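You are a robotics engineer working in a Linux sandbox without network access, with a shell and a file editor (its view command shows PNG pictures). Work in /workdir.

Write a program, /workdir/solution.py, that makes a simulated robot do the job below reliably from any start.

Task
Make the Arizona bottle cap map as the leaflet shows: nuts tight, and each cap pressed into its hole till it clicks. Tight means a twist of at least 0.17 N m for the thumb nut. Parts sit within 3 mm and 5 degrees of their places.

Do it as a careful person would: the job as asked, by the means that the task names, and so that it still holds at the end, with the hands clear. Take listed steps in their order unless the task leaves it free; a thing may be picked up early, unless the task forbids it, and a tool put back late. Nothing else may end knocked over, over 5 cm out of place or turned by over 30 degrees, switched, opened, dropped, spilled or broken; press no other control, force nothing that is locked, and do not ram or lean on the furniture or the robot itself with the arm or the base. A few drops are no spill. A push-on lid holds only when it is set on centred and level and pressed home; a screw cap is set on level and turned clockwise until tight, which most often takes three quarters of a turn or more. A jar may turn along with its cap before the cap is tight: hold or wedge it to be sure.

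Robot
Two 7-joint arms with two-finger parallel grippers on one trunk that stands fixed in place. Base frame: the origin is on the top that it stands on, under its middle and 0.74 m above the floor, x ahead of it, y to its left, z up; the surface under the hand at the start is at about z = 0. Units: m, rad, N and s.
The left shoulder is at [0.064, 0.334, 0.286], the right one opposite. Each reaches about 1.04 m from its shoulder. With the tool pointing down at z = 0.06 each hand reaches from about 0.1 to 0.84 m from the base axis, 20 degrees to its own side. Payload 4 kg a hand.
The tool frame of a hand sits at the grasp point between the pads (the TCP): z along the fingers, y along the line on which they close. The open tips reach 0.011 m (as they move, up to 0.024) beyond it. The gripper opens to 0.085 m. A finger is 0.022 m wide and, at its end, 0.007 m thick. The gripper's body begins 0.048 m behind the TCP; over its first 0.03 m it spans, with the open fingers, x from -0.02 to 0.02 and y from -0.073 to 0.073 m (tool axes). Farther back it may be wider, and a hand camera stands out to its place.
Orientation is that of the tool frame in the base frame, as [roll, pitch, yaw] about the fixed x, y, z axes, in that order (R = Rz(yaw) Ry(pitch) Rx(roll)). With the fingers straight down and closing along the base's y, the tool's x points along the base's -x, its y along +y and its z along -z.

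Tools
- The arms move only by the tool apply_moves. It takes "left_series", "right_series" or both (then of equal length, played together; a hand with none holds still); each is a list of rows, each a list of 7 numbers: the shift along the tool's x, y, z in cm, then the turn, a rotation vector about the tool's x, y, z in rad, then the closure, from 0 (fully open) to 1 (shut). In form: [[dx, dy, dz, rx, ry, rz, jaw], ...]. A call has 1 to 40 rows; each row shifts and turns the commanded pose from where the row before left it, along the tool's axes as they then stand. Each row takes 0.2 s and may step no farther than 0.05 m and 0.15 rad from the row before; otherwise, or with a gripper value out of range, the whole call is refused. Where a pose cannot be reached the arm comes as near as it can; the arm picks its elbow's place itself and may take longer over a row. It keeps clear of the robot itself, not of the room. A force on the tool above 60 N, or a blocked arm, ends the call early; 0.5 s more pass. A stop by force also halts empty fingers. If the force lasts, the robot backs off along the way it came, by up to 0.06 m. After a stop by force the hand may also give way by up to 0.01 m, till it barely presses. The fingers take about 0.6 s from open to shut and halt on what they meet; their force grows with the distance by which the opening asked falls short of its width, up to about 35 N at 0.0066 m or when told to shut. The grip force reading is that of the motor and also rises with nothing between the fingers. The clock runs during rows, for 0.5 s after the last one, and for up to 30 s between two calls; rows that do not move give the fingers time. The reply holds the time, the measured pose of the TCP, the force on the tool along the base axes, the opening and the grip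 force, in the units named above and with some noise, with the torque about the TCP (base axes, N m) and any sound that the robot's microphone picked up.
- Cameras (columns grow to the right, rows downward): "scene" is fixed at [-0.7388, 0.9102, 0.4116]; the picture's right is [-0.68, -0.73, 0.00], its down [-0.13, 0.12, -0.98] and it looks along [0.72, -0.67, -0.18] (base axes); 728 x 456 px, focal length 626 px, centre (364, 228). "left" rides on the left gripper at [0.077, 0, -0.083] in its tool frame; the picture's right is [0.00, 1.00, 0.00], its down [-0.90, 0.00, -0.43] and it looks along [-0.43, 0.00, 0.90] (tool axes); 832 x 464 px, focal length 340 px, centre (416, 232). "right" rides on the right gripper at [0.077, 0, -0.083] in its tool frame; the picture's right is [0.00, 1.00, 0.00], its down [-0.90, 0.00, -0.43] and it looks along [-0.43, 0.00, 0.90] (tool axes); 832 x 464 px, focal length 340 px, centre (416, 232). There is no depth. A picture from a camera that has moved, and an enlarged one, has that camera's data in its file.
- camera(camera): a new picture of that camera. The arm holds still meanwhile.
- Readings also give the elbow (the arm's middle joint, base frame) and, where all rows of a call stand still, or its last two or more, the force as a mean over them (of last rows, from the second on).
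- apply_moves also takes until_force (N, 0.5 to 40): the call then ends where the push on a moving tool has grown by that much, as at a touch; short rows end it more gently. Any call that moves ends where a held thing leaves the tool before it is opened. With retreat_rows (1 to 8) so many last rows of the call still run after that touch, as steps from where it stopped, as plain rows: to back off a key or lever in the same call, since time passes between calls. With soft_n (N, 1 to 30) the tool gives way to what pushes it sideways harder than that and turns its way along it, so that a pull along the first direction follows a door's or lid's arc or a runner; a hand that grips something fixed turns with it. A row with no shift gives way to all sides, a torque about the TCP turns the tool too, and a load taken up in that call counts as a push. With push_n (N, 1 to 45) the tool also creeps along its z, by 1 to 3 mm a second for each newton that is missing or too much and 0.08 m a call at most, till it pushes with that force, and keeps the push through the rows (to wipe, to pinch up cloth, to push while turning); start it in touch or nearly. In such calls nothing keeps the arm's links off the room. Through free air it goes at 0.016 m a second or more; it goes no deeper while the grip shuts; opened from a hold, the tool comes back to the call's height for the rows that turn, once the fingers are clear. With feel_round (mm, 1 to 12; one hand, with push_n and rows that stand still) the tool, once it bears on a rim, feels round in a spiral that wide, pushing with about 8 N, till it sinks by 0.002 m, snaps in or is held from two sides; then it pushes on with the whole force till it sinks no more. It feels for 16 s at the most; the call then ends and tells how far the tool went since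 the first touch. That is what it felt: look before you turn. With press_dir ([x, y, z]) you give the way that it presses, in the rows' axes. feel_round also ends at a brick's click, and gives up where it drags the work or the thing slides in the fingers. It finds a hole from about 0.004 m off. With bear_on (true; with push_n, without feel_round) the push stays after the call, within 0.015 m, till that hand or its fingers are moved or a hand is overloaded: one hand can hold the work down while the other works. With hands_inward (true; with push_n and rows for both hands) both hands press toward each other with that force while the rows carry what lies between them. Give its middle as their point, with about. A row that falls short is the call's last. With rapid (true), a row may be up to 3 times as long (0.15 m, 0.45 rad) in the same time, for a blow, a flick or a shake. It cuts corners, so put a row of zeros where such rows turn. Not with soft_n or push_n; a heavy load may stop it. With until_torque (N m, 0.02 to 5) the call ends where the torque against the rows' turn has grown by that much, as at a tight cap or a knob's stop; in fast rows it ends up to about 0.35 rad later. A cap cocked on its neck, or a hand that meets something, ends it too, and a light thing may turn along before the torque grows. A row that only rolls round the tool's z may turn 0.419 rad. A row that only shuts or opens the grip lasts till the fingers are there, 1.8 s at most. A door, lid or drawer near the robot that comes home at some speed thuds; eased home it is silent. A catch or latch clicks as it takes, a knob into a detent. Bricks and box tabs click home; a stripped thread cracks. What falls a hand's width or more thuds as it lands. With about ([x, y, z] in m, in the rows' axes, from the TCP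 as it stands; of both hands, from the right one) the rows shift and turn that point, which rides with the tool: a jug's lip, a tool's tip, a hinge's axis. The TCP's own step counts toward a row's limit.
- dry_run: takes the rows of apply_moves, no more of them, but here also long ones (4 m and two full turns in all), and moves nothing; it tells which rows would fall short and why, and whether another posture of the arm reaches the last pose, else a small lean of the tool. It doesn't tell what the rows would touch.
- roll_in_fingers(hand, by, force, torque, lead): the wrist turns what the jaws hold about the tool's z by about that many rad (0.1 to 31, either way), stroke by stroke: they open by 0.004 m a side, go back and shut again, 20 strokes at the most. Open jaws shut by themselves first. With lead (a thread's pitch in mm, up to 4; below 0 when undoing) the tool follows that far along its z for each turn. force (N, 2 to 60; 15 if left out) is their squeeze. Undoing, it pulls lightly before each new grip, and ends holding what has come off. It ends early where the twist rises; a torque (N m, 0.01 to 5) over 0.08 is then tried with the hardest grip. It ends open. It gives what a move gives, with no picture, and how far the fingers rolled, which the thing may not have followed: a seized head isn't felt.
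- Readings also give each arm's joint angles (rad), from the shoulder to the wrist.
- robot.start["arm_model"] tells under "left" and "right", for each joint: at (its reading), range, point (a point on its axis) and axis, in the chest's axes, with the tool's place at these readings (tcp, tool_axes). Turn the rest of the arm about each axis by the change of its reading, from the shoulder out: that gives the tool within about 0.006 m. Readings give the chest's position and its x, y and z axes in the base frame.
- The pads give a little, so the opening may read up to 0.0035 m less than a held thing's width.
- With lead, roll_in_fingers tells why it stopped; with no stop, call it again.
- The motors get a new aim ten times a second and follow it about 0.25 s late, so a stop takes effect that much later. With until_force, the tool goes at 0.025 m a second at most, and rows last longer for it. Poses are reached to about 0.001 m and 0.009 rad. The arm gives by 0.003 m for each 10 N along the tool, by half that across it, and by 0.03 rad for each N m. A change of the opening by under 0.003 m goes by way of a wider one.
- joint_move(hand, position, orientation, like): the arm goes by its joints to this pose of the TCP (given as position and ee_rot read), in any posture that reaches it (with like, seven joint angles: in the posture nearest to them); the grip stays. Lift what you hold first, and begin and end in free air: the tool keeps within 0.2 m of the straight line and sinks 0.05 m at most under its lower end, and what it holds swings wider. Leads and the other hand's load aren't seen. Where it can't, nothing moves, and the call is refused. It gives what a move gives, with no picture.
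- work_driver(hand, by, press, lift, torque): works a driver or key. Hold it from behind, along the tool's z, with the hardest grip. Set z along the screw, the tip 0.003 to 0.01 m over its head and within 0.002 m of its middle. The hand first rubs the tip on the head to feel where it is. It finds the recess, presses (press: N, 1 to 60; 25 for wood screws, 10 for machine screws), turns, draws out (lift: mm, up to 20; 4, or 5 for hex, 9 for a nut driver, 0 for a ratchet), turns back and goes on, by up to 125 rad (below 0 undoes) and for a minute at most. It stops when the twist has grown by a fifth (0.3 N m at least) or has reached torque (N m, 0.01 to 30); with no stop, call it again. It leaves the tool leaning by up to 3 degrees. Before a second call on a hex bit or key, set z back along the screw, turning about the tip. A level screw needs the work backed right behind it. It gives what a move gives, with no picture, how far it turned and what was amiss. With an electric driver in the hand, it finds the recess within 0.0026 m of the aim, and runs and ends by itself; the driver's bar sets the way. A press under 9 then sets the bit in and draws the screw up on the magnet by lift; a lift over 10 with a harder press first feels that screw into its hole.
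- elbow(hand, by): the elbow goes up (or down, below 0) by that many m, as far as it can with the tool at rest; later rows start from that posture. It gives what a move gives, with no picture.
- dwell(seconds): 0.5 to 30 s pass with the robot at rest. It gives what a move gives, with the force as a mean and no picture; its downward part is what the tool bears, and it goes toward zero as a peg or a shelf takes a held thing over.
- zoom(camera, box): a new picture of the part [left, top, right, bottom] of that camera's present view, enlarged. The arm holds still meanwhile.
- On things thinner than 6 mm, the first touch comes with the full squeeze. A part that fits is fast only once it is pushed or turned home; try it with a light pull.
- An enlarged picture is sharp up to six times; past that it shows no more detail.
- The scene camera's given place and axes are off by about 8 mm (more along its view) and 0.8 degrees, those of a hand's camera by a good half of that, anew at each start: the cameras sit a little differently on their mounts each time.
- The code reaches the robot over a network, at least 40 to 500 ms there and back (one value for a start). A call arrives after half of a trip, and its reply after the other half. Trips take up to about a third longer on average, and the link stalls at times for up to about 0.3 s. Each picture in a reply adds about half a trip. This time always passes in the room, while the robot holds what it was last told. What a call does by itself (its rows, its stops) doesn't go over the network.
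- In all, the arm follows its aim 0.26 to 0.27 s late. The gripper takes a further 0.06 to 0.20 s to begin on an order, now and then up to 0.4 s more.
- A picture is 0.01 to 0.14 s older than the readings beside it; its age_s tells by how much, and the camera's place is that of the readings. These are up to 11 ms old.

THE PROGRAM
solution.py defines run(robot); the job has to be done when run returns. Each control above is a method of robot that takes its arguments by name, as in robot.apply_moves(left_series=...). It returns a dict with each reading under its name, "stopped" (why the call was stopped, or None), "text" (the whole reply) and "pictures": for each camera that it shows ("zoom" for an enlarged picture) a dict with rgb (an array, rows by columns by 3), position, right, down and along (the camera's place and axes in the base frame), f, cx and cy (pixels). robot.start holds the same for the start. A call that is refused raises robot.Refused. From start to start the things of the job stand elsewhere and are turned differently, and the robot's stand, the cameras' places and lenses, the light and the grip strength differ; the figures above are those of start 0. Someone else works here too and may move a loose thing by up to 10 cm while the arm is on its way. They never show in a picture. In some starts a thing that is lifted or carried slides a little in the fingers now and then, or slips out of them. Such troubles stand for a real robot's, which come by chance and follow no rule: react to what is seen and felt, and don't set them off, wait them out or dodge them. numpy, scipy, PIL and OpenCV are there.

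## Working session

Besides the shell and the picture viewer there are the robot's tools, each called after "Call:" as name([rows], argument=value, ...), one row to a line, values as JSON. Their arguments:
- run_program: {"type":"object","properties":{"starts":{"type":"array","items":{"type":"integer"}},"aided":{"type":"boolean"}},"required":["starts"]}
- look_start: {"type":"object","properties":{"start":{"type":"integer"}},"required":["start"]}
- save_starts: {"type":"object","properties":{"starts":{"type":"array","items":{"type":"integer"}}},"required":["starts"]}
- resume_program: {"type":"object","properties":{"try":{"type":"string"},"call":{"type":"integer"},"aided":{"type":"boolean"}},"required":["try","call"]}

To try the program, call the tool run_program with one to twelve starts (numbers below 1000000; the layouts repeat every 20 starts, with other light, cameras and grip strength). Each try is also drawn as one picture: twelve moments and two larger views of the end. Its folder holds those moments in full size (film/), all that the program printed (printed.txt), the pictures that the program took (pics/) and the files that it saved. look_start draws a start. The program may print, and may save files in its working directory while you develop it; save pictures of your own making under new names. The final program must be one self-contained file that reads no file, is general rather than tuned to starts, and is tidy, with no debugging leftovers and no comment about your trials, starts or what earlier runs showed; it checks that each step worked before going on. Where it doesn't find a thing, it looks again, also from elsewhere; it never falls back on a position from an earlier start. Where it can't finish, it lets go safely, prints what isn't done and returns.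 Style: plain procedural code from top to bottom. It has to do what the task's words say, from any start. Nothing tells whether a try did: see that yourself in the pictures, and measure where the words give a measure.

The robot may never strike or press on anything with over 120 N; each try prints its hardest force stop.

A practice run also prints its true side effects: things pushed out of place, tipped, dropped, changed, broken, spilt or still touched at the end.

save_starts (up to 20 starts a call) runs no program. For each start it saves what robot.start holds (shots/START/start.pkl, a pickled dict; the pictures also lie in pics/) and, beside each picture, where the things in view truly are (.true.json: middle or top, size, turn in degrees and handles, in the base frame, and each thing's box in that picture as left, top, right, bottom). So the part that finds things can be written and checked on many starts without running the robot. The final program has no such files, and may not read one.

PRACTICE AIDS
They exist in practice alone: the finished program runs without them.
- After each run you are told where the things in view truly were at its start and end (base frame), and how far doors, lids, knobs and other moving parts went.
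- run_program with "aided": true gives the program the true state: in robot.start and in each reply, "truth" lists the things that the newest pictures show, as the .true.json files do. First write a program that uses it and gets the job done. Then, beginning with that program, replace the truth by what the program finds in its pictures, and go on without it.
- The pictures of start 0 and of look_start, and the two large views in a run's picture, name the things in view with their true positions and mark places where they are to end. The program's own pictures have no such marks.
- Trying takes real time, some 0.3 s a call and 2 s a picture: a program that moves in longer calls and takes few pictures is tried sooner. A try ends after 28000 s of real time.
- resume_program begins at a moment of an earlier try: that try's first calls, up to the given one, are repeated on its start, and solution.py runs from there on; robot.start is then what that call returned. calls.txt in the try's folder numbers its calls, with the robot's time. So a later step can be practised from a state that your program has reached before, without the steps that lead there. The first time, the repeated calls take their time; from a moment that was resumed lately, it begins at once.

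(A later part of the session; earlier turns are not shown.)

View /workdir/runs/002_start1/pics/000_scene.png

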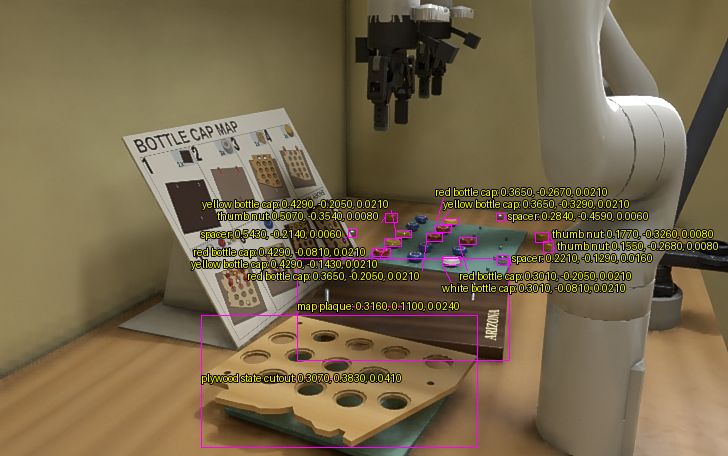

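View /workdir/runs/002_start1/pics/000_left.png

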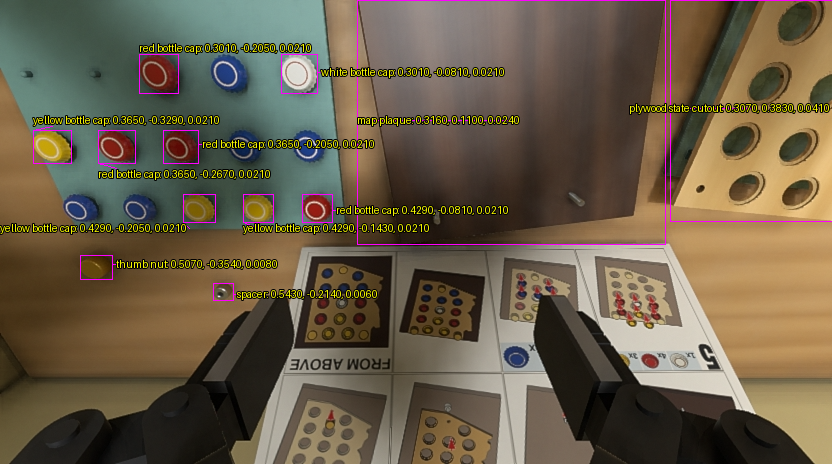

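```bash
cd /workdir; cat > summ.py <<'E'
import json,pickle,glob
for s in range(20):
    st=pickle.load(open(f'shots/{s}/start.pkl','rb'))
    seen={}
    for f in glob.glob(f'shots/{s}/pics/*.true.json'):
        for t in json.load(open(f))['things']:
            seen[(t['name'],tuple(t['centre']))]=t
    print('==',s,'L',st['left_position'],'R',st['right_position'],'chest',st['chest position'], 'f',st['pictures']['left']['f'],st['pictures']['right']['f'],st['pictures']['scene']['position'])
    print('   jL',st['left_joint angles'],'jR',st['right_joint angles'])
    for k in sorted(seen):
        t=seen[k]
        if 'cap' in k[0] and 'white' not in k[0]: continue
        print('    ',t['name'],t['centre'],t['size'],t['yaw'],t['tilt'])
E
python3 summ.py; python3 -c "
import cv2,scipy,numpy,PIL;print(cv2.__version__,scipy.__version__,numpy.__version__,PIL.__version__)"; python3 -c "import matplotlib; print(matplotlib.__version__)"
```

```text
== 0 L [0.3752, -0.027, 0.2527] R [0.4666, -0.5039, 0.3098] chest [0.0, -0.0, 0.2859] f 339.5 339.5 [-0.7388  0.9102  0.4116]
   jL [0.806, 0.443, -0.058, 1.466, 0.026, 1.234, 2.274] jR [0.099, 0.372, 0.742, 1.473, -0.253, 1.395, -2.489]
     map plaque [0.27, 0.045, 0.024] [0.25, 0.28, 0.047] -88.0 0
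     plywood state cutout [0.258, 0.322, 0.041] [0.202, 0.24, 0.006] -85.0 0
     spacer [0.559, -0.294, 0.006] [0.018, 0.018, 0.012] -152.0 0
     thumb nut [0.296, -0.475, 0.008] [0.025, 0.025, 0.015] -18.0 0
     thumb nut [0.435, -0.383, 0.008] [0.025, 0.025, 0.015] 80.0 0
     thumb nut [0.456, -0.202, 0.008] [0.025, 0.025, 0.015] 150.0 0
     white bottle cap [0.251, -0.131, 0.021] [0.032, 0.03, 0.006] 0.0 0
== 1 L [0.3758, 0.023, 0.2675] R [0.421, -0.3437, 0.2867] chest [-0.0001, 0.0001, 0.2858] f 339.5 339.5 [0.0656 0.9224 0.3747]
   jL [0.833, 0.346, 0.091, 1.564, -0.033, 1.23, 2.403] jR [-2.243, -0.792, -1.299, 1.733, -0.759, 1.646, -2.162]
     map plaque [0.316, 0.11, 0.024] [0.25, 0.28, 0.047] -82.0 0
     plywood state cutout [0.307, 0.383, 0.041] [0.202, 0.24, 0.006] -95.0 0
     spacer [0.221, -0.129, 0.016] [0.018, 0.018, 0.012] -47.0 0
     spacer [0.284, -0.459, 0.006] [0.018, 0.018, 0.012] -19.0 0
     spacer [0.543, -0.214, 0.006] [0.018, 0.018, 0.012] -102.0 0
     thumb nut [0.155, -0.268, 0.008] [0.025, 0.025, 0.015] -40.0 0
     thumb nut [0.177, -0.326, 0.008] [0.025, 0.025, 0.015] 89.0 0
     thumb nut [0.507, -0.354, 0.008] [0.025, 0.025, 0.015] 16.0 0
     white bottle cap [0.301, -0.081, 0.021] [0.032, 0.03, 0.006] 0.0 0
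== 2 L [0.5414, -0.0474, 0.3378] R [0.4908, -0.5109, 0.3235] chest [-0.0001, -0.0001, 0.2858] f 339.5 339.5 [-0.4127  0.6767  1.0163]
   jL [0.597, 0.827, -0.265, 0.518, 0.201, 1.808, 2.41] jR [0.108, 0.443, 0.815, 1.354, -0.319, 1.477, -2.456]
     map plaque [0.373, 0.049, 0.024] [0.25, 0.28, 0.047] -92.0 0
     plywood state cutout [0.37, 0.318, 0.041] [0.202, 0.24, 0.006] -85.0 0
     spacer [0.202, -0.307, 0.006] [0.018, 0.018, 0.012] -65.0 0
     spacer [0.308, -0.383, 0.016] [0.018, 0.018, 0.012] -46.0 0
     spacer [0.386, -0.437, 0.006] [0.018, 0.018, 0.012] -142.0 0
     thumb nut [0.263, -0.373, 0.018] [0.025, 0.025, 0.015] -91.0 0
     thumb nut [0.332, -0.337, 0.018] [0.025, 0.025, 0.015] -154.0 0
     thumb nut [0.545, -0.203, 0.008] [0.025, 0.025, 0.015] -49.0 0
     white bottle cap [0.351, -0.131, 0.021] [0.032, 0.03, 0.006] 0.0 0
== 3 L [0.5421, 0.0376, 0.3375] R [0.5302, -0.3699, 0.2441] chest [0.0001, -0.0, 0.2858] f 339.5 339.5 [-0.0224  0.9472  0.4336]
   jL [0.417, 0.658, -0.304, 0.852, 0.185, 1.653, 2.496] jR [0.511, 0.564, 0.976, 1.527, -0.476, 1.306, -2.621]
     map plaque [0.331, 0.12, 0.024] [0.25, 0.28, 0.047] -97.0 0
     plywood state cutout [0.329, 0.427, 0.041] [0.202, 0.24, 0.006] -78.0 0
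     spacer [0.306, -0.188, 0.016] [0.018, 0.018, 0.012] -29.0 0
     spacer [0.446, -0.387, 0.006] [0.018, 0.018, 0.012] 173.0 0
     spacer [0.516, -0.412, 0.006] [0.018, 0.018, 0.012] 23.0 0
     thumb nut [0.24, -0.065, 0.008] [0.025, 0.025, 0.015] 113.0 0
     thumb nut [0.262, -0.318, 0.018] [0.025, 0.025, 0.015] 50.0 0
     thumb nut [0.568, -0.213, 0.008] [0.025, 0.025, 0.015] 64.0 0
     white bottle cap [0.351, -0.081, 0.021] [0.032, 0.03, 0.006] 0.0 0
== 4 L [0.5424, 0.0342, 0.3183] R [0.4395, -0.3843, 0.3164] chest [0.0, 0.0002, 0.2856] f 339.5 339.5 [-0.1851  0.5471  0.9099]
   jL [0.415, 0.661, -0.307, 0.906, 0.187, 1.595, 2.485] jR [0.759, 0.307, 1.208, 1.649, -0.291, 1.386, -2.655]
     map plaque [0.214, 0.098, 0.024] [0.25, 0.28, 0.047] -90.0 0
     plywood state cutout [0.276, 0.39, 0.041] [0.202, 0.24, 0.006] -63.0 0
     spacer [0.257, -0.346, 0.016] [0.018, 0.018, 0.012] -1.0 0
     spacer [0.457, -0.394, 0.006] [0.018, 0.018, 0.012] 46.0 0
     spacer [0.496, -0.286, 0.006] [0.018, 0.018, 0.012] -146.0 0
     thumb nut [0.309, -0.311, 0.018] [0.025, 0.025, 0.015] 92.0 0
     thumb nut [0.497, -0.141, 0.008] [0.025, 0.025, 0.015] 157.0 0
     thumb nut [0.498, -0.339, 0.008] [0.025, 0.025, 0.015] 56.0 0
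     white bottle cap [0.301, -0.081, 0.021] [0.032, 0.03, 0.006] 0.0 0
== 5 L [0.4498, 0.0957, 0.3115] R [0.3782, -0.2613, 0.3343] chest [-0.0, 0.0004, 0.2858] f 339.5 339.5 [ 0.0026 -0.1355  1.038 ]
   jL [0.269, 0.386, -0.407, 1.395, 0.152, 1.391, 2.466] jR [-0.939, 0.241, -1.391, 1.703, 0.241, 1.4, 2.653]
     map plaque [0.325, 0.113, 0.024] [0.25, 0.28, 0.047] -91.0 0
     plywood state cutout [0.329, 0.378, 0.041] [0.202, 0.24, 0.006] -85.0 0
     spacer [0.262, -0.401, 0.006] [0.018, 0.018, 0.012] -81.0 0
     spacer [0.313, -0.27, 0.016] [0.018, 0.018, 0.012] 101.0 0
     spacer [0.586, -0.182, 0.006] [0.018, 0.018, 0.012] -130.0 0
     thumb nut [0.153, -0.101, 0.008] [0.025, 0.025, 0.015] -142.0 0
     thumb nut [0.253, -0.132, 0.018] [0.025, 0.025, 0.015] 137.0 0
     thumb nut [0.522, -0.298, 0.008] [0.025, 0.025, 0.015] 142.0 0
     white bottle cap [0.301, -0.081, 0.021] [0.032, 0.03, 0.006] 0.0 0
== 6 L [0.3718, -0.0574, 0.2553] R [0.3468, -0.518, 0.3531] chest [0.0001, -0.0001, 0.286] f 339.5 339.5 [ 0.0421 -0.2926  1.0728]
   jL [0.972, 0.485, 0.131, 1.388, -0.065, 1.272, 2.304] jR [-0.267, 0.07, 0.344, 1.642, -0.024, 1.435, -2.527]
     map plaque [0.321, 0.018, 0.024] [0.25, 0.28, 0.047] -96.0 0
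     plywood state cutout [0.377, 0.29, 0.041] [0.202, 0.24, 0.006] -98.0 0
     spacer [0.222, -0.451, 0.006] [0.018, 0.018, 0.012] 65.0 0
     spacer [0.233, -0.326, 0.006] [0.018, 0.018, 0.012] -31.0 0
     spacer [0.638, -0.287, 0.006] [0.018, 0.018, 0.012] 152.0 0
     thumb nut [0.207, -0.213, 0.008] [0.025, 0.025, 0.015] -164.0 0
     thumb nut [0.402, -0.494, 0.008] [0.025, 0.025, 0.015] -75.0 0
     thumb nut [0.573, -0.441, 0.008] [0.025, 0.025, 0.015] -119.0 0
     white bottle cap [0.351, -0.181, 0.021] [0.032, 0.03, 0.006] 0.0 0
== 7 L [0.5387, -0.0712, 0.3207] R [0.3663, -0.4977, 0.3359] chest [-0.0002, 0.0, 0.2856] f 339.5 339.5 [-0.5555  0.7566  0.8547]
   jL [0.632, 0.871, -0.274, 0.487, 0.215, 1.798, 2.379] jR [-0.031, 0.094, 0.529, 1.677, -0.049, 1.382, -2.574]
     map plaque [0.313, 0.054, 0.024] [0.25, 0.28, 0.047] -86.0 0
     plywood state cutout [0.331, 0.321, 0.041] [0.202, 0.24, 0.006] -86.0 0
     spacer [0.182, -0.402, 0.006] [0.018, 0.018, 0.012] -140.0 0
     spacer [0.301, -0.503, 0.006] [0.018, 0.018, 0.012] 165.0 0
     spacer [0.566, -0.387, 0.006] [0.018, 0.018, 0.012] -32.0 0
     thumb nut [0.137, -0.134, 0.008] [0.025, 0.025, 0.015] 93.0 0
     thumb nut [0.178, -0.192, 0.008] [0.025, 0.025, 0.015] 4.0 0
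     thumb nut [0.504, -0.229, 0.008] [0.025, 0.025, 0.015] 107.0 0
     white bottle cap [0.301, -0.131, 0.021] [0.032, 0.03, 0.006] 0.0 0
== 8 L [0.4575, 0.0461, 0.2639] R [0.4811, -0.4019, 0.3482] chest [-0.0001, 0.0001, 0.2859] f 339.5 339.5 [-0.302   0.8115  1.1824]
   jL [0.401, 0.487, -0.346, 1.389, 0.166, 1.293, 2.386] jR [0.543, 0.387, 1.075, 1.426, -0.339, 1.527, -2.627]
     map plaque [0.333, 0.1, 0.024] [0.25, 0.28, 0.047] -90.0 0
     plywood state cutout [0.297, 0.384, 0.041] [0.202, 0.24, 0.006] -117.0 0
     spacer [0.169, -0.127, 0.006] [0.018, 0.018, 0.012] -82.0 0
     spacer [0.261, -0.183, 0.016] [0.018, 0.018, 0.012] 114.0 0
     spacer [0.499, -0.196, 0.006] [0.018, 0.018, 0.012] -96.0 0
     thumb nut [0.141, -0.232, 0.008] [0.025, 0.025, 0.015] -150.0 0
     thumb nut [0.141, -0.053, 0.008] [0.025, 0.025, 0.015] 43.0 0
     thumb nut [0.221, -0.364, 0.013] [0.025, 0.025, 0.015] -17.0 34
     white bottle cap [0.301, -0.081, 0.021] [0.032, 0.03, 0.006] 0.0 0
== 9 L [0.5431, -0.0155, 0.2982] R [0.38, -0.4989, 0.2613] chest [-0.0001, -0.0001, 0.2859] f 339.5 339.5 [-0.0563 -0.0784  1.0769]
   jL [0.538, 0.738, -0.211, 0.813, 0.141, 1.599, 2.45] jR [0.012, 0.19, 0.6, 1.831, -0.117, 1.155, -2.513]
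     map plaque [0.283, 0.05, 0.024] [0.25, 0.28, 0.047] -90.0 0
     plywood state cutout [0.251, 0.304, 0.041] [0.202, 0.24, 0.006] -85.0 0
     spacer [0.089, -0.132, 0.006] [0.018, 0.018, 0.012] -178.0 0
     spacer [0.173, -0.314, 0.016] [0.018, 0.018, 0.012] 30.0 0
     spacer [0.329, -0.48, 0.006] [0.018, 0.018, 0.012] 51.0 0
     thumb nut [0.113, -0.039, 0.008] [0.025, 0.025, 0.015] -178.0 0
     thumb nut [0.118, -0.175, 0.008] [0.025, 0.025, 0.015] 58.0 0
     thumb nut [0.186, -0.361, 0.018] [0.025, 0.025, 0.015] 67.0 0
     white bottle cap [0.251, -0.131, 0.021] [0.032, 0.03, 0.006] 0.0 0
== 10 L [0.4458, 0.1128, 0.3234] R [0.3918, -0.2409, 0.3337] chest [0.0, -0.0002, 0.2859] f 339.5 339.5 [-0.0643 -0.0297  1.0595]
   jL [0.134, 0.375, -0.56, 1.401, 0.197, 1.421, 2.45] jR [-0.771, 0.291, -1.319, 1.66, 0.286, 1.412, 2.559]
     map plaque [0.322, 0.131, 0.024] [0.25, 0.28, 0.047] -85.0 0
     plywood state cutout [0.284, 0.416, 0.041] [0.202, 0.24, 0.006] -90.0 0
     spacer [0.034, -0.237, 0.006] [0.018, 0.018, 0.012] 63.0 0
     spacer [0.579, -0.153, 0.006] [0.018, 0.018, 0.012] -141.0 0
     spacer [0.596, -0.245, 0.006] [0.018, 0.018, 0.012] 137.0 0
     thumb nut [0.245, -0.314, 0.018] [0.025, 0.025, 0.015] 40.0 0
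     thumb nut [0.475, -0.399, 0.008] [0.025, 0.025, 0.015] 149.0 0
     thumb nut [0.484, -0.145, 0.008] [0.025, 0.025, 0.015] 167.0 0
     white bottle cap [0.301, -0.081, 0.021] [0.032, 0.03, 0.006] 0.0 0
== 11 L [0.3665, 0.0858, 0.34] R [0.4599, -0.4259, 0.2787] chest [0.0002, 0.0, 0.2859] f 339.5 339.5 [0.0878 0.7511 0.7943]
   jL [0.436, 0.209, -0.295, 1.525, 0.061, 1.415, 2.407] jR [0.459, 0.367, 0.976, 1.653, -0.316, 1.292, -2.567]
     map plaque [0.255, 0.121, 0.024] [0.25, 0.28, 0.047] 93.0 0
     plywood state cutout [0.378, 0.381, 0.041] [0.202, 0.24, 0.006] -89.0 0
     spacer [0.238, -0.204, 0.006] [0.018, 0.018, 0.012] 157.0 0
     spacer [0.449, -0.424, 0.006] [0.018, 0.018, 0.012] 146.0 0
     spacer [0.537, -0.147, 0.006] [0.018, 0.018, 0.012] 29.0 0
     thumb nut [0.23, -0.116, 0.008] [0.025, 0.025, 0.015] -37.0 0
     thumb nut [0.539, -0.362, 0.008] [0.025, 0.025, 0.015] 71.0 0
     thumb nut [0.555, -0.314, 0.008] [0.025, 0.025, 0.015] -127.0 0
     white bottle cap [0.351, -0.081, 0.021] [0.032, 0.03, 0.006] 0.0 0
== 12 L [0.5425, -0.0306, 0.3033] R [0.4379, -0.4754, 0.28] chest [-0.0001, -0.0, 0.2859] f 339.5 339.5 [-0.091  -0.0038  0.7978]
   jL [0.627, 0.757, -0.035, 0.747, 0.024, 1.637, 2.491] jR [0.195, 0.298, 0.752, 1.665, -0.213, 1.26, -2.543]
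     map plaque [0.315, 0.001, 0.024] [0.25, 0.28, 0.047] -96.0 0
     plywood state cutout [0.287, 0.309, 0.041] [0.202, 0.24, 0.006] -101.0 0
     spacer [0.159, -0.33, 0.006] [0.018, 0.018, 0.012] -145.0 0
     spacer [0.274, -0.501, 0.006] [0.018, 0.018, 0.012] 157.0 0
     spacer [0.408, -0.535, 0.006] [0.018, 0.018, 0.012] -34.0 0
     thumb nut [0.138, -0.252, 0.008] [0.025, 0.025, 0.015] 126.0 0
     thumb nut [0.192, -0.326, 0.012] [0.025, 0.025, 0.015] -88.0 85
     thumb nut [0.515, -0.308, 0.008] [0.025, 0.025, 0.015] -172.0 0
     white bottle cap [0.301, -0.181, 0.021] [0.032, 0.03, 0.006] 0.0 0
== 13 L [0.4451, 0.1147, 0.2983] R [0.4873, -0.431, 0.322] chest [0.0002, 0.0001, 0.2856] f 339.5 339.5 [-0.0932  0.0018  0.7957]
   jL [0.133, 0.382, -0.548, 1.471, 0.201, 1.344, 2.449] jR [0.504, 0.469, 1.169, 1.461, -0.431, 1.492, -2.482]
     map plaque [0.333, 0.1, 0.024] [0.25, 0.28, 0.047] -90.0 0
     plywood state cutout [0.325, 0.357, 0.041] [0.202, 0.24, 0.006] -94.0 0
     spacer [0.068, -0.19, 0.006] [0.018, 0.018, 0.012] -32.0 0
     spacer [0.222, -0.083, 0.016] [0.018, 0.018, 0.012] 50.0 0
     spacer [0.533, -0.172, 0.006] [0.018, 0.018, 0.012] 25.0 0
     thumb nut [0.147, -0.038, 0.008] [0.025, 0.025, 0.015] 156.0 0
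     thumb nut [0.167, 0.044, 0.008] [0.025, 0.025, 0.015] 85.0 0
     thumb nut [0.44, -0.404, 0.008] [0.025, 0.025, 0.015] 169.0 0
     white bottle cap [0.301, -0.081, 0.021] [0.032, 0.03, 0.006] 0.0 0
== 14 L [0.3754, 0.025, 0.2661] R [0.5108, -0.3709, 0.2962] chest [-0.0, -0.0001, 0.2859] f 339.5 339.5 [0.1053 0.8755 0.3627]
   jL [0.754, 0.346, -0.016, 1.569, 0.005, 1.225, 2.37] jR [0.595, 0.508, 1.112, 1.478, -0.456, 1.435, -2.616]
     map plaque [0.359, 0.06, 0.024] [0.25, 0.28, 0.047] -84.0 0
     plywood state cutout [0.346, 0.339, 0.041] [0.202, 0.24, 0.006] -89.0 0
     spacer [0.137, -0.052, 0.006] [0.018, 0.018, 0.012] 65.0 0
     spacer [0.393, -0.493, 0.006] [0.018, 0.018, 0.012] -8.0 0
     spacer [0.549, -0.215, 0.006] [0.018, 0.018, 0.012] 86.0 0
     thumb nut [0.198, -0.34, 0.008] [0.025, 0.025, 0.015] 113.0 0
     thumb nut [0.23, -0.111, 0.008] [0.025, 0.025, 0.015] 100.0 0
     thumb nut [0.473, -0.437, 0.008] [0.025, 0.025, 0.015] -76.0 0
     white bottle cap [0.351, -0.131, 0.021] [0.032, 0.03, 0.006] 0.0 0
== 15 L [0.5434, -0.0044, 0.3266] R [0.448, -0.4849, 0.3323] chest [-0.0, -0.0001, 0.2856] f 339.5 339.5 [-0.0656  0.0688  1.0706]
   jL [0.6, 0.712, -0.005, 0.756, 0.003, 1.674, 2.536] jR [0.264, 0.323, 0.906, 1.497, -0.255, 1.443, -2.492]
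     map plaque [0.368, 0.014, 0.024] [0.25, 0.28, 0.047] -93.0 0
     plywood state cutout [0.377, 0.27, 0.041] [0.202, 0.24, 0.006] -91.0 0
     spacer [0.165, -0.382, 0.006] [0.018, 0.018, 0.012] -95.0 0
     spacer [0.251, -0.463, 0.006] [0.018, 0.018, 0.012] -123.0 0
     spacer [0.497, -0.513, 0.006] [0.018, 0.018, 0.012] -8.0 0
     thumb nut [0.199, -0.244, 0.008] [0.025, 0.025, 0.015] -66.0 0
     thumb nut [0.532, -0.341, 0.008] [0.025, 0.025, 0.015] 42.0 0
     thumb nut [0.544, -0.427, 0.008] [0.025, 0.025, 0.015] -17.0 0
     white bottle cap [0.351, -0.181, 0.021] [0.032, 0.03, 0.006] 0.0 0
== 16 L [0.4507, 0.0917, 0.2512] R [0.5144, -0.3588, 0.2687] chest [0.0001, -0.0, 0.286] f 339.5 339.5 [-0.0279  0.8862  0.478 ]
   jL [0.269, 0.436, -0.412, 1.525, 0.182, 1.218, 2.433] jR [0.518, 0.473, 0.901, 1.531, -0.377, 1.319, -2.719]
     map plaque [0.383, 0.15, 0.024] [0.25, 0.28, 0.047] -90.0 0
     plywood state cutout [0.362, 0.421, 0.041] [0.202, 0.24, 0.006] -85.0 0
     spacer [0.331, -0.299, 0.016] [0.018, 0.018, 0.012] 92.0 0
     spacer [0.607, -0.293, 0.006] [0.018, 0.018, 0.012] 126.0 0
     thumb nut [0.192, -0.087, 0.008] [0.025, 0.025, 0.015] -123.0 0
     thumb nut [0.232, -0.174, 0.008] [0.025, 0.025, 0.015] 163.0 0
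     thumb nut [0.577, -0.169, 0.008] [0.025, 0.025, 0.015] 91.0 0
     white bottle cap [0.351, -0.031, 0.021] [0.032, 0.03, 0.006] 0.0 0
== 17 L [0.5431, -0.0186, 0.3086] R [0.4932, -0.4344, 0.2501] chest [-0.0001, 0.0001, 0.2857] f 339.5 339.5 [-0.4679  0.6829  1.0199]
   jL [0.548, 0.745, -0.208, 0.768, 0.141, 1.639, 2.45] jR [0.321, 0.452, 0.834, 1.602, -0.349, 1.244, -2.564]
     map plaque [0.35, 0.073, 0.024] [0.25, 0.28, 0.047] 98.0 0
     plywood state cutout [0.383, 0.333, 0.041] [0.202, 0.24, 0.006] -90.0 0
     spacer [0.195, -0.13, 0.006] [0.018, 0.018, 0.012] -71.0 0
     spacer [0.243, -0.366, 0.008] [0.018, 0.018, 0.012] 92.0 90
     spacer [0.267, -0.195, 0.016] [0.018, 0.018, 0.012] -149.0 0
     thumb nut [0.245, -0.272, 0.008] [0.025, 0.025, 0.015] 118.0 0
     thumb nut [0.272, -0.125, 0.018] [0.025, 0.025, 0.015] 33.0 0
     thumb nut [0.36, -0.473, 0.008] [0.025, 0.025, 0.015] -45.0 0
     white bottle cap [0.351, -0.131, 0.021] [0.032, 0.03, 0.006] 0.0 0
== 18 L [0.5366, 0.0859, 0.2638] R [0.3994, -0.2279, 0.2994] chest [-0.0, 0.0, 0.2858] f 339.5 339.5 [-0.1147  0.1621  1.0929]
   jL [0.169, 0.642, -0.583, 1.194, 0.342, 1.4, 2.426] jR [-0.658, 0.351, -1.26, 1.719, 0.344, 1.326, 2.471]
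     map plaque [0.354, 0.111, 0.024] [0.25, 0.28, 0.047] 97.0 0
     plywood state cutout [0.375, 0.384, 0.041] [0.202, 0.24, 0.006] -97.0 0
     spacer [0.123, -0.016, 0.006] [0.018, 0.018, 0.012] -5.0 0
     spacer [0.492, -0.399, 0.006] [0.018, 0.018, 0.012] -147.0 0
     spacer [0.605, -0.223, 0.006] [0.018, 0.018, 0.012] 122.0 0
     thumb nut [0.3, -0.399, 0.008] [0.025, 0.025, 0.015] 67.0 0
     thumb nut [0.37, -0.368, 0.008] [0.025, 0.025, 0.015] 113.0 0
     thumb nut [0.538, -0.27, 0.008] [0.025, 0.025, 0.015] -137.0 0
     white bottle cap [0.351, -0.081, 0.021] [0.032, 0.03, 0.006] 0.0 0
== 19 L [0.3693, 0.0709, 0.3421] R [0.4579, -0.4284, 0.274] chest [-0.0, -0.0, 0.2856] f 339.5 339.5 [-0.0384 -0.0737  1.1281]
   jL [0.478, 0.236, -0.281, 1.484, 0.066, 1.429, 2.381] jR [0.482, 0.38, 1.023, 1.669, -0.339, 1.285, -2.534]
     map plaque [0.311, 0.125, 0.024] [0.25, 0.28, 0.047] -86.0 0
     plywood state cutout [0.333, 0.383, 0.041] [0.202, 0.24, 0.006] -90.0 0
     spacer [0.129, -0.274, 0.006] [0.018, 0.018, 0.012] -16.0 0
     spacer [0.164, -0.085, 0.006] [0.018, 0.018, 0.012] -113.0 0
     spacer [0.24, -0.381, 0.006] [0.018, 0.018, 0.012] -58.0 0
     thumb nut [0.39, -0.387, 0.008] [0.025, 0.025, 0.015] -138.0 0
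     thumb nut [0.454, -0.375, 0.008] [0.025, 0.025, 0.015] -15.0 0
     thumb nut [0.506, -0.175, 0.008] [0.025, 0.025, 0.015] 130.0 0
     white bottle cap [0.301, -0.081, 0.021] [0.032, 0.03, 0.006] 0.0 0
4.12.0 1.16.1 2.3.5 12.3.0Traceback (most recent call last):
  File "<string>", line 1, in <module>
    import matplotlib; print(matplotlib.__version__)
    ^^^^^^^^^^^^^^^^^
ModuleNotFoundError: No module named 'matplotlib'
```

```bash
cd /workdir; cat > mont.py <<'E'
import sys,cv2,numpy as np
def mont(files,out,cols=3,w=600):
    ims=[]
    for f in files:
        im=cv2.imread(f); h=int(im.shape[0]*w/im.shape[1]); im=cv2.resize(im,(w,h),interpolation=cv2.INTER_AREA)
        cv2.putText(im,f[-34:],(4,14),0,0.45,(0,255,0),1); ims.append(im)
    H=max(i.shape[0] for i in ims)
    ims=[np.pad(i,((0,H-i.shape[0]),(0,0),(0,0))) for i in ims]
    while len(ims)%cols: ims.append(np.zeros_like(ims[0]))
    cv2.imwrite(out,np.vstack([np.hstack(ims[i:i+cols]) for i in range(0,len(ims),cols)]))
if __name__=='__main__':
    mont(sys.argv[4:],sys.argv[1],int(sys.argv[2]),int(sys.argv[3]))
E
mkdir -p v; python3 mont.py v/m1.png 4 480 $(for i in $(seq 0 19); do echo shots/$i/pics/000_left.png; done); python3 mont.py v/m2.png 4 480 $(for i in $(seq 0 19); do echo shots/$i/pics/000_scene.png; done)
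```

```text
(no output)
```

View /workdir/v/m1.png

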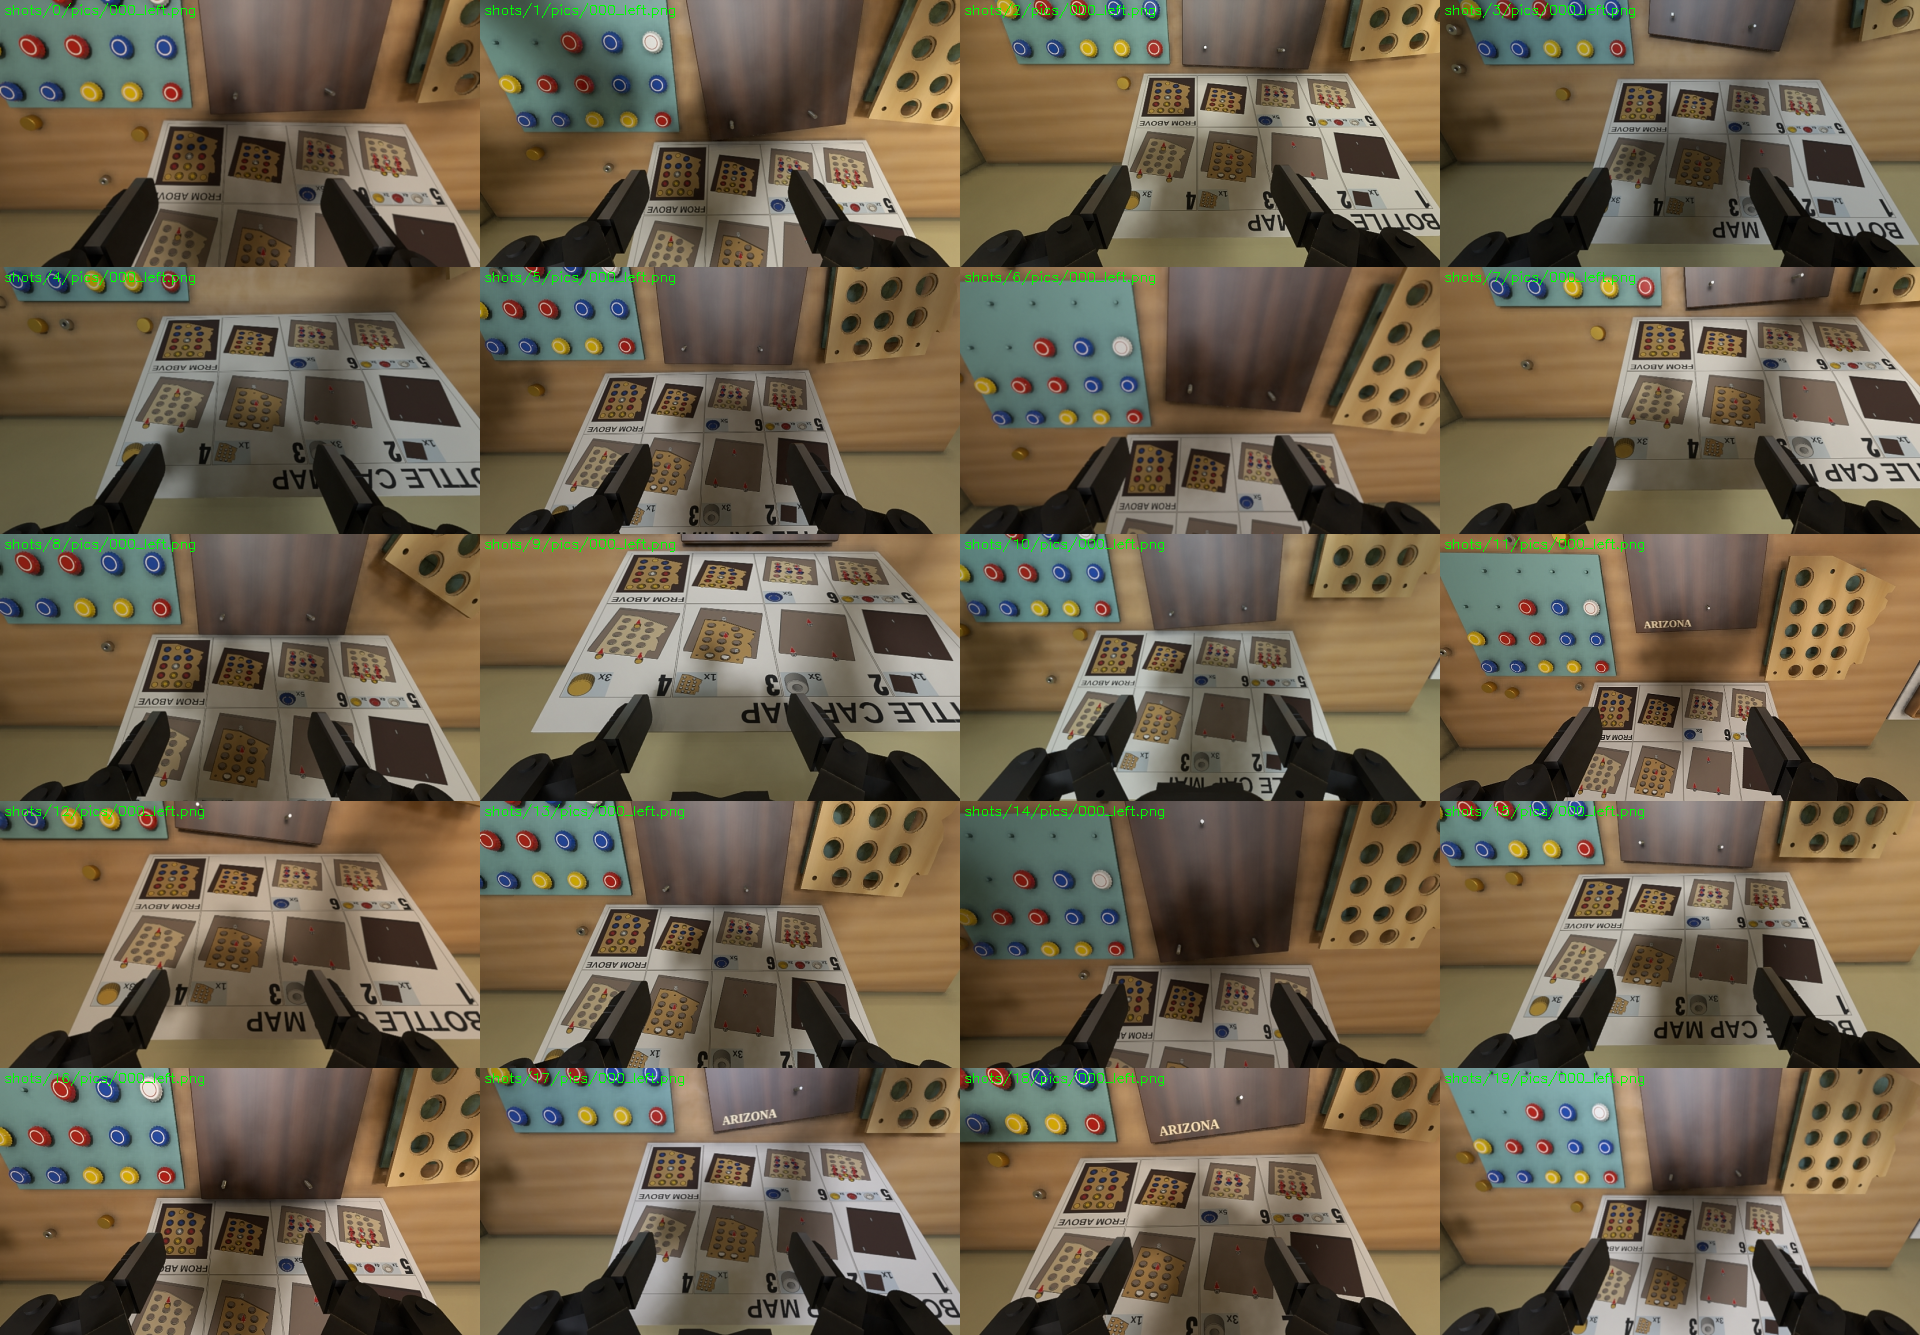

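View /workdir/v/m2.png

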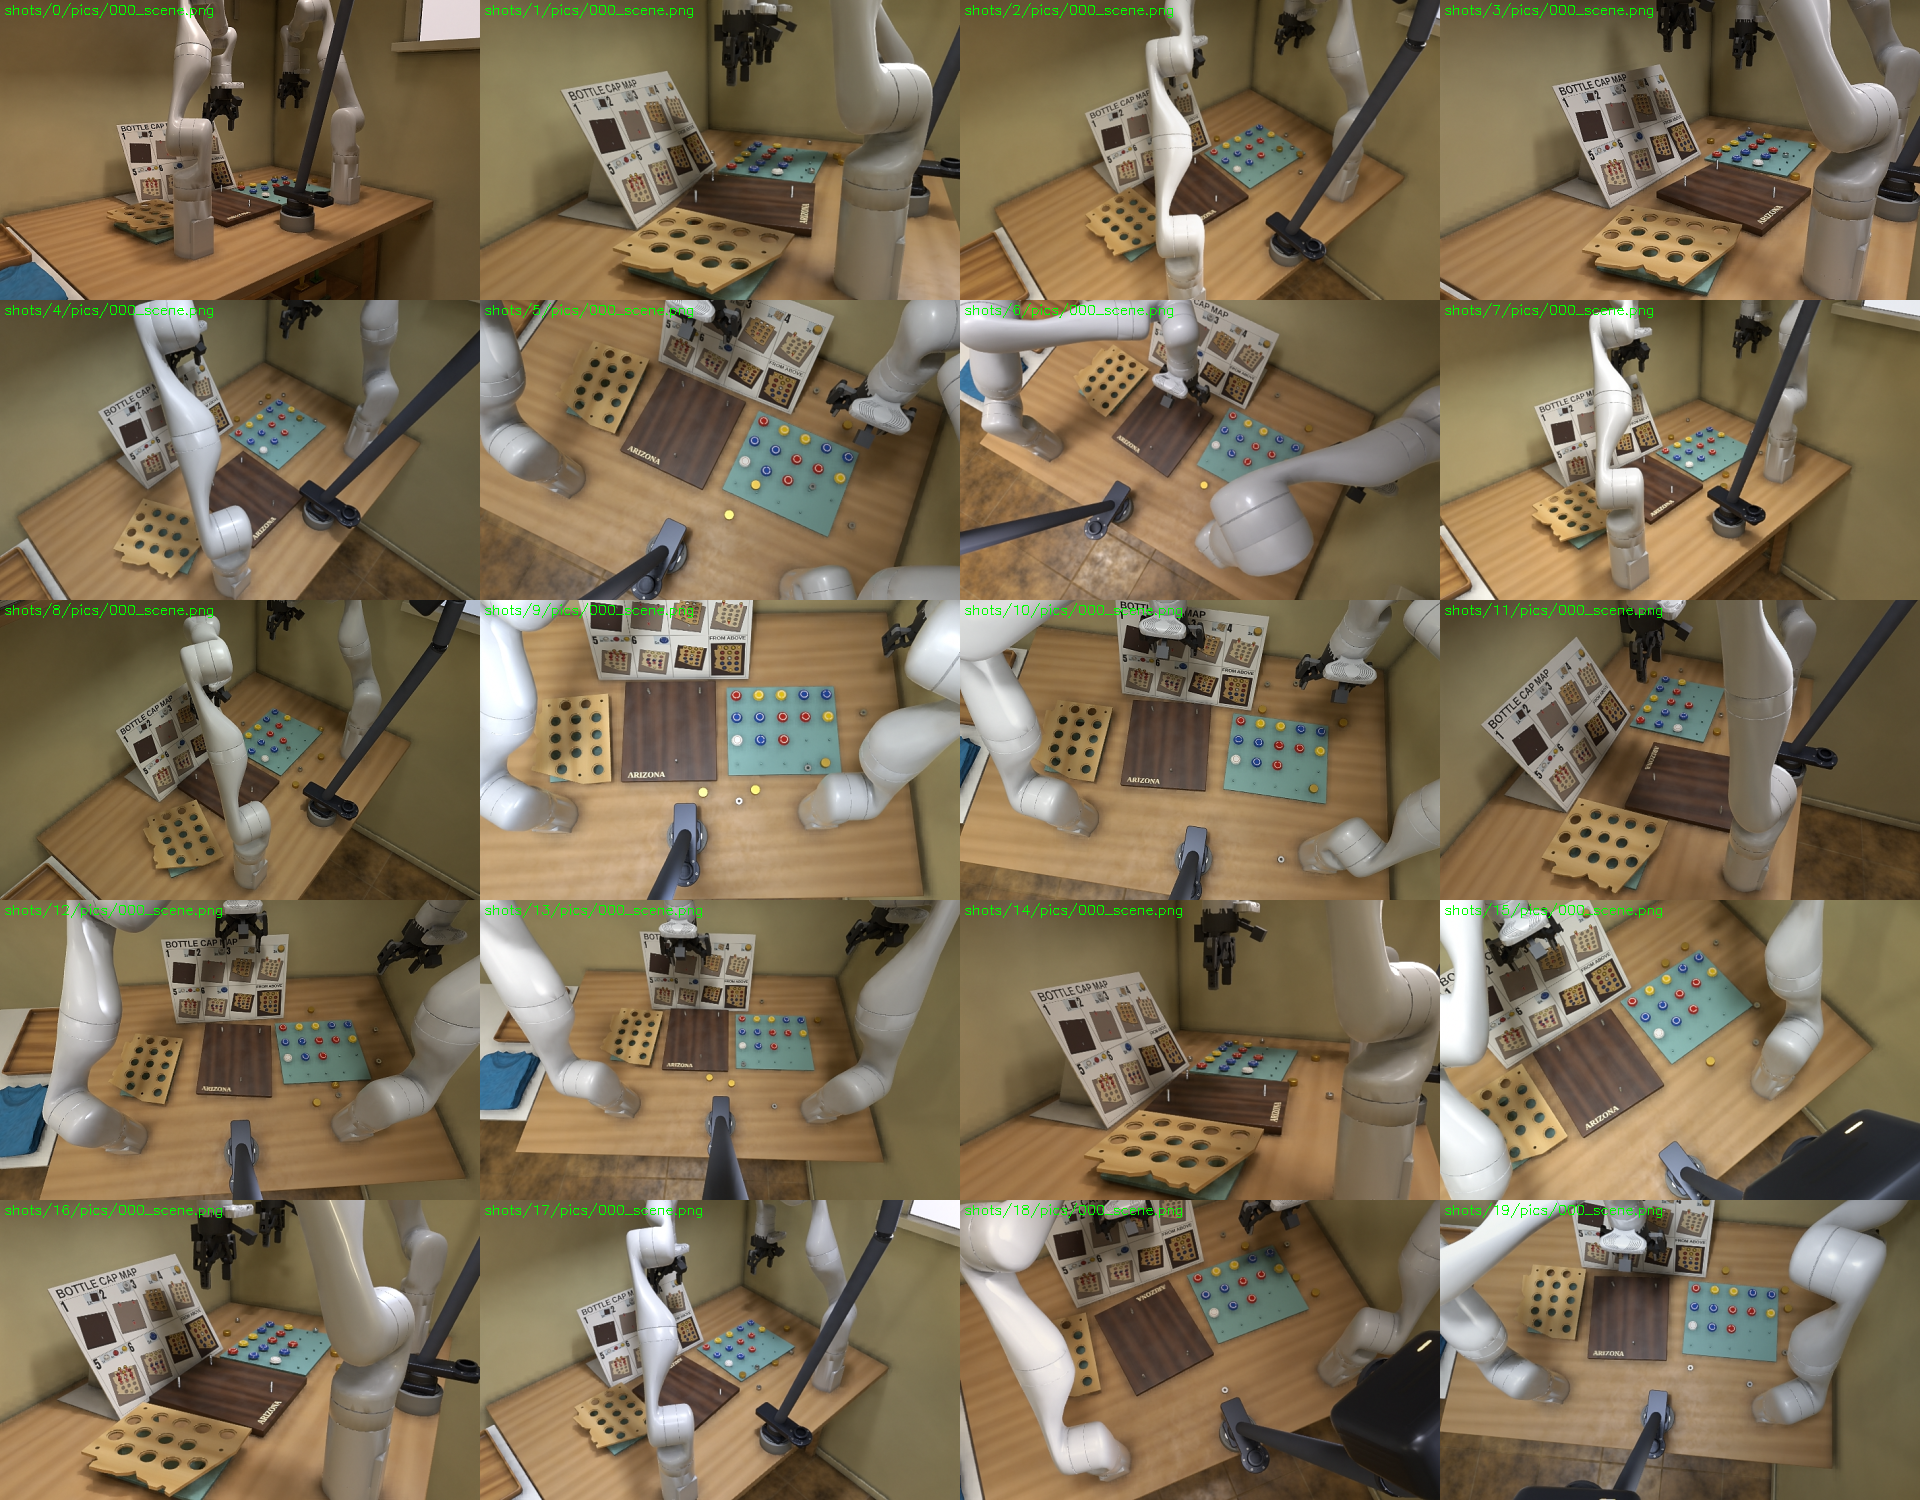

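```bash
cd /workdir; cat > lib0.py <<'E'
import numpy as np, cv2, pickle
from scipy.spatial.transform import Rotation as Rot
S={}
def down(yaw=0.0,lean=0.0):
    # yaw about base z ; lean about the tool's y
    return Rot.from_euler('z',yaw).as_matrix()@np.diag([-1.,1,-1])@Rot.from_euler('y',lean).as_matrix()
def init(robot):
    S['robot']=robot; S['r']=robot.start; S['jaw']={'left':0.0,'right':0.0}; S['n']=0
def pose(h):
    r=S['r']; return np.array(r[h+'_position']),Rot.from_euler('xyz',r[h+'_ee_rot']).as_matrix()
def rows_to(p0,R0,p1,R1,jaw,step=0.04,turn=0.14):
    rv=Rot.from_matrix(R0.T@R1).as_rotvec()
    n=int(max(1,np.ceil(np.linalg.norm(p1-p0)/step),np.ceil(np.linalg.norm(rv)/turn)))
    rows=[];R=R0
    for i in range(n):
        rows.append([*(100*R.T@(p1-p0)/n),*(rv/n),jaw]); R=R@Rot.from_rotvec(rv/n).as_matrix()
    return [[float(v) for v in r] for r in rows]
def show(h,tag=''):
    r=S['r']
    print(tag,h,'t',r['clock'],'p',r[h+'_position'],'r',r[h+'_ee_rot'],'F',r[h+'_contact_force'],'M',r[h+'_moment'],'w',r[h+'_gripper_width'],'g',r[h+'_grasp_force'],'j',r[h+'_joint angles'],'stop',r['stopped'])
def go(h,p=None,R=None,jaw=None,step=0.04,**kw):
    p0,R0=pose(h)
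    if p is None:p=p0
    if R is None:R=R0
    if jaw is not None:S['jaw'][h]=jaw
    rows=rows_to(p0,R0,np.array(p,float),R,S['jaw'][h],step)
    for i in range(0,len(rows),40):
        S['r']=S['robot'].apply_moves(**{h+'_series':rows[i:i+40]},**kw)
    show(h,'go %s'%np.round(p,4))
    return S['r']
def snap(cam,name,box=None):
    r=S['robot'].camera(camera=cam) if box is None else S['robot'].zoom(camera=cam,box=box)
    pic=r['pictures']['zoom' if box is not None else cam]
    cv2.imwrite(name+'.png',pic['rgb'][...,::-1])
    pickle.dump({k:v for k,v in r.items()},open(name+'.pkl','wb'))
    return pic
E
cat > e1.py <<'E'
def run(robot):
    init(robot)
    r=go('left',[0.40,0.0,0.33],down(0,0.3))
    print(r['text']); print(r.keys(), r['pictures'].keys())
    snap('left','a0')
    r=go('left',[0.42,-0.02,0.28],down(0,-0.3))
    snap('left','a1')
    r=go('left',[0.40,-0.02,0.30],down(0,0.0))
    snap('left','a2')
    r=go('left',[0.48,-0.02,0.32],down(0,0.0))
    snap('left','a3')
    k=0
    for y0 in (60,220):
        for x0 in (200,340,480,620):
            snap('left','z%d'%k,[x0,y0,x0+200,y0+180]);k+=1
    print(S['robot'].camera(camera='left')['text'])
    print(S['robot'].zoom(camera='left',box=[0,0,100,100])['text'])
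E
cat lib0.py e1.py > solution.py
```

```text
(no output)
```

Call:
run_program(starts=[0], aided=true)

```text
start 0: the program ran to its end; ended at 10 s after 18 calls; force stops 0; side effects: none; picture: runs/003_start0/film.png
truly, at the start (base frame, m): map plaque middle [0.27, 0.045, 0.024], turned -88.0 degrees; plywood state cutout middle [0.258, 0.322, 0.041], turned -85.0 degrees; spacer middle [0.559, -0.294, 0.006], turned -152.0 degrees; thumb nut middle [0.296, -0.475, 0.008], turned -18.0 degrees; thumb nut middle [0.435, -0.383, 0.008], turned 80.0 degrees; thumb nut middle [0.456, -0.202, 0.008], turned 150.0 degrees; yellow bottle cap middle [0.379, -0.193, 0.021], turned 0.0 degrees; red bottle cap middle [0.379, -0.131, 0.021], turned 0.0 degrees; yellow bottle cap middle [0.379, -0.255, 0.021], turned 0.0 degrees; red bottle cap middle [0.251, -0.255, 0.021], turned 0.0 degrees; red bottle cap middle [0.315, -0.255, 0.021], turned 0.0 degrees; white bottle cap middle [0.251, -0.131, 0.021], turned 0.0 degrees; red bottle cap middle [0.315, -0.317, 0.021], turned 0.0 degrees; blue bottle cap middle [0.315, -0.193, 0.021], turned 0.0 degrees; blue bottle cap middle [0.379, -0.379, 0.021], turned 0.0 degrees; blue bottle cap middle [0.379, -0.317, 0.021], turned 0.0 degrees
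truly, at the end (base frame, m): map plaque middle [0.27, 0.045, 0.024], turned -88.0 degrees; plywood state cutout middle [0.258, 0.322, 0.041], turned -85.0 degrees; spacer middle [0.559, -0.294, 0.006], turned -152.0 degrees; thumb nut middle [0.296, -0.475, 0.008], turned -18.0 degrees; thumb nut middle [0.435, -0.383, 0.008], turned 80.0 degrees; thumb nut middle [0.456, -0.202, 0.008], turned 150.0 degrees; yellow bottle cap middle [0.379, -0.193, 0.021], turned 0.0 degrees; red bottle cap middle [0.379, -0.131, 0.021], turned 0.0 degrees; yellow bottle cap middle [0.379, -0.255, 0.021], turned 0.0 degrees; red bottle cap middle [0.315, -0.255, 0.021], turned 0.0 degrees; white bottle cap middle [0.251, -0.131, 0.021], turned 0.0 degrees; red bottle cap middle [0.315, -0.317, 0.021], turned 0.0 degrees; blue bottle cap middle [0.315, -0.193, 0.021], turned 0.0 degrees; blue bottle cap middle [0.379, -0.379, 0.021], turned 0.0 degrees; blue bottle cap middle [0.379, -0.317, 0.021], turned 0.0 degrees; blue bottle cap middle [0.315, -0.131, 0.021], turned 0.0 degrees
go [0.4  0.   0.33] left t 1.2 p [0.4006, 0.0001, 0.3293] r [-3.138, -0.295, 3.141] F [-0.2, -0.4, 0.3] M [0.02, 0.0, -0.04] w 0.0851 g 0.1 j [0.602, 0.576, -0.096, 1.042, -0.138, 1.752, 2.443] stop None
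clock: 1.2
left_position: [0.4006, 0.0001, 0.3293]
left_ee_rot: [-3.138, -0.295, 3.141]
left_contact_force: [-0.2, -0.4, 0.3]
left_moment: [0.02, 0.0, -0.04]
left_gripper_width: 0.0851
left_grasp_force: 0.1
left_joint angles: [0.602, 0.576, -0.096, 1.042, -0.138, 1.752, 2.443]
left_elbow: [0.2532, 0.2048, 0.6372]
right_position: [0.4667, -0.5038, 0.3099]
right_ee_rot: [-3.142, 0.0, 3.141]
right_contact_force: [0.2, -0.5, 0.3]
right_moment: [0.0, 0.01, 0.03]
right_gripper_width: 0.0854
right_grasp_force: 0.0
right_joint angles: [0.101, 0.372, 0.742, 1.473, -0.251, 1.395, -2.491]
right_elbow: [0.2153, -0.3215, 0.678]
left joints allow a turn about the tool's z of: [0.698, -5.934]
chest position: [0.0, -0.0, 0.2859]
chest axes: [[1.0, 0.0, 0.0], [0.0, 1.0, 0.0], [0.0, 0.0, 1.0]]
dict_keys(['stopped', 'text', 'clock', 'left_position', 'left_ee_rot', 'left_contact_force', 'left_moment', 'left_gripper_width', 'left_grasp_force', 'left_joint angles', 'left_elbow', 'right_position', 'right_ee_rot', 'right_contact_force', 'right_moment', 'right_gripper_width', 'right_grasp_force', 'right_joint angles', 'right_elbow', "left joints allow a turn about the tool's z of", 'chest position', 'chest axes', 'truth', 'pictures']) dict_keys([])
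go [ 0.42 -0.02  0.28] left t 3.3 p [0.4182, -0.0183, 0.2808] r [3.141, 0.293, -3.14] F [0.9, 0.3, 1.1] M [-0.05, -0.04, -0.01] w 0.0851 g 0.2 j [0.888, 0.349, -0.031, 1.559, 0.278, 1.07, 2.108] stop None
go [ 0.4  -0.02  0.3 ] left t 4.9 p [0.4003, -0.0211, 0.3004] r [3.14, 0.007, 3.138] F [-0.6, 0.7, 0.0] M [0.02, 0.0, 0.0] w 0.0851 g 0.1 j [0.771, 0.44, -0.049, 1.312, 0.028, 1.386, 2.323] stop None
go [ 0.48 -0.02  0.32] left t 6.5 p [0.4797, -0.02, 0.3187] r [3.141, -0.007, 3.139] F [0.2, -0.1, 0.7] M [0.02, -0.01, 0.02] w 0.0851 g 0.0 j [0.667, 0.592, -0.047, 1.002, 0.021, 1.555, 2.436] stop None
taken
4.64 times; it has an f, cx and cy of its own
```

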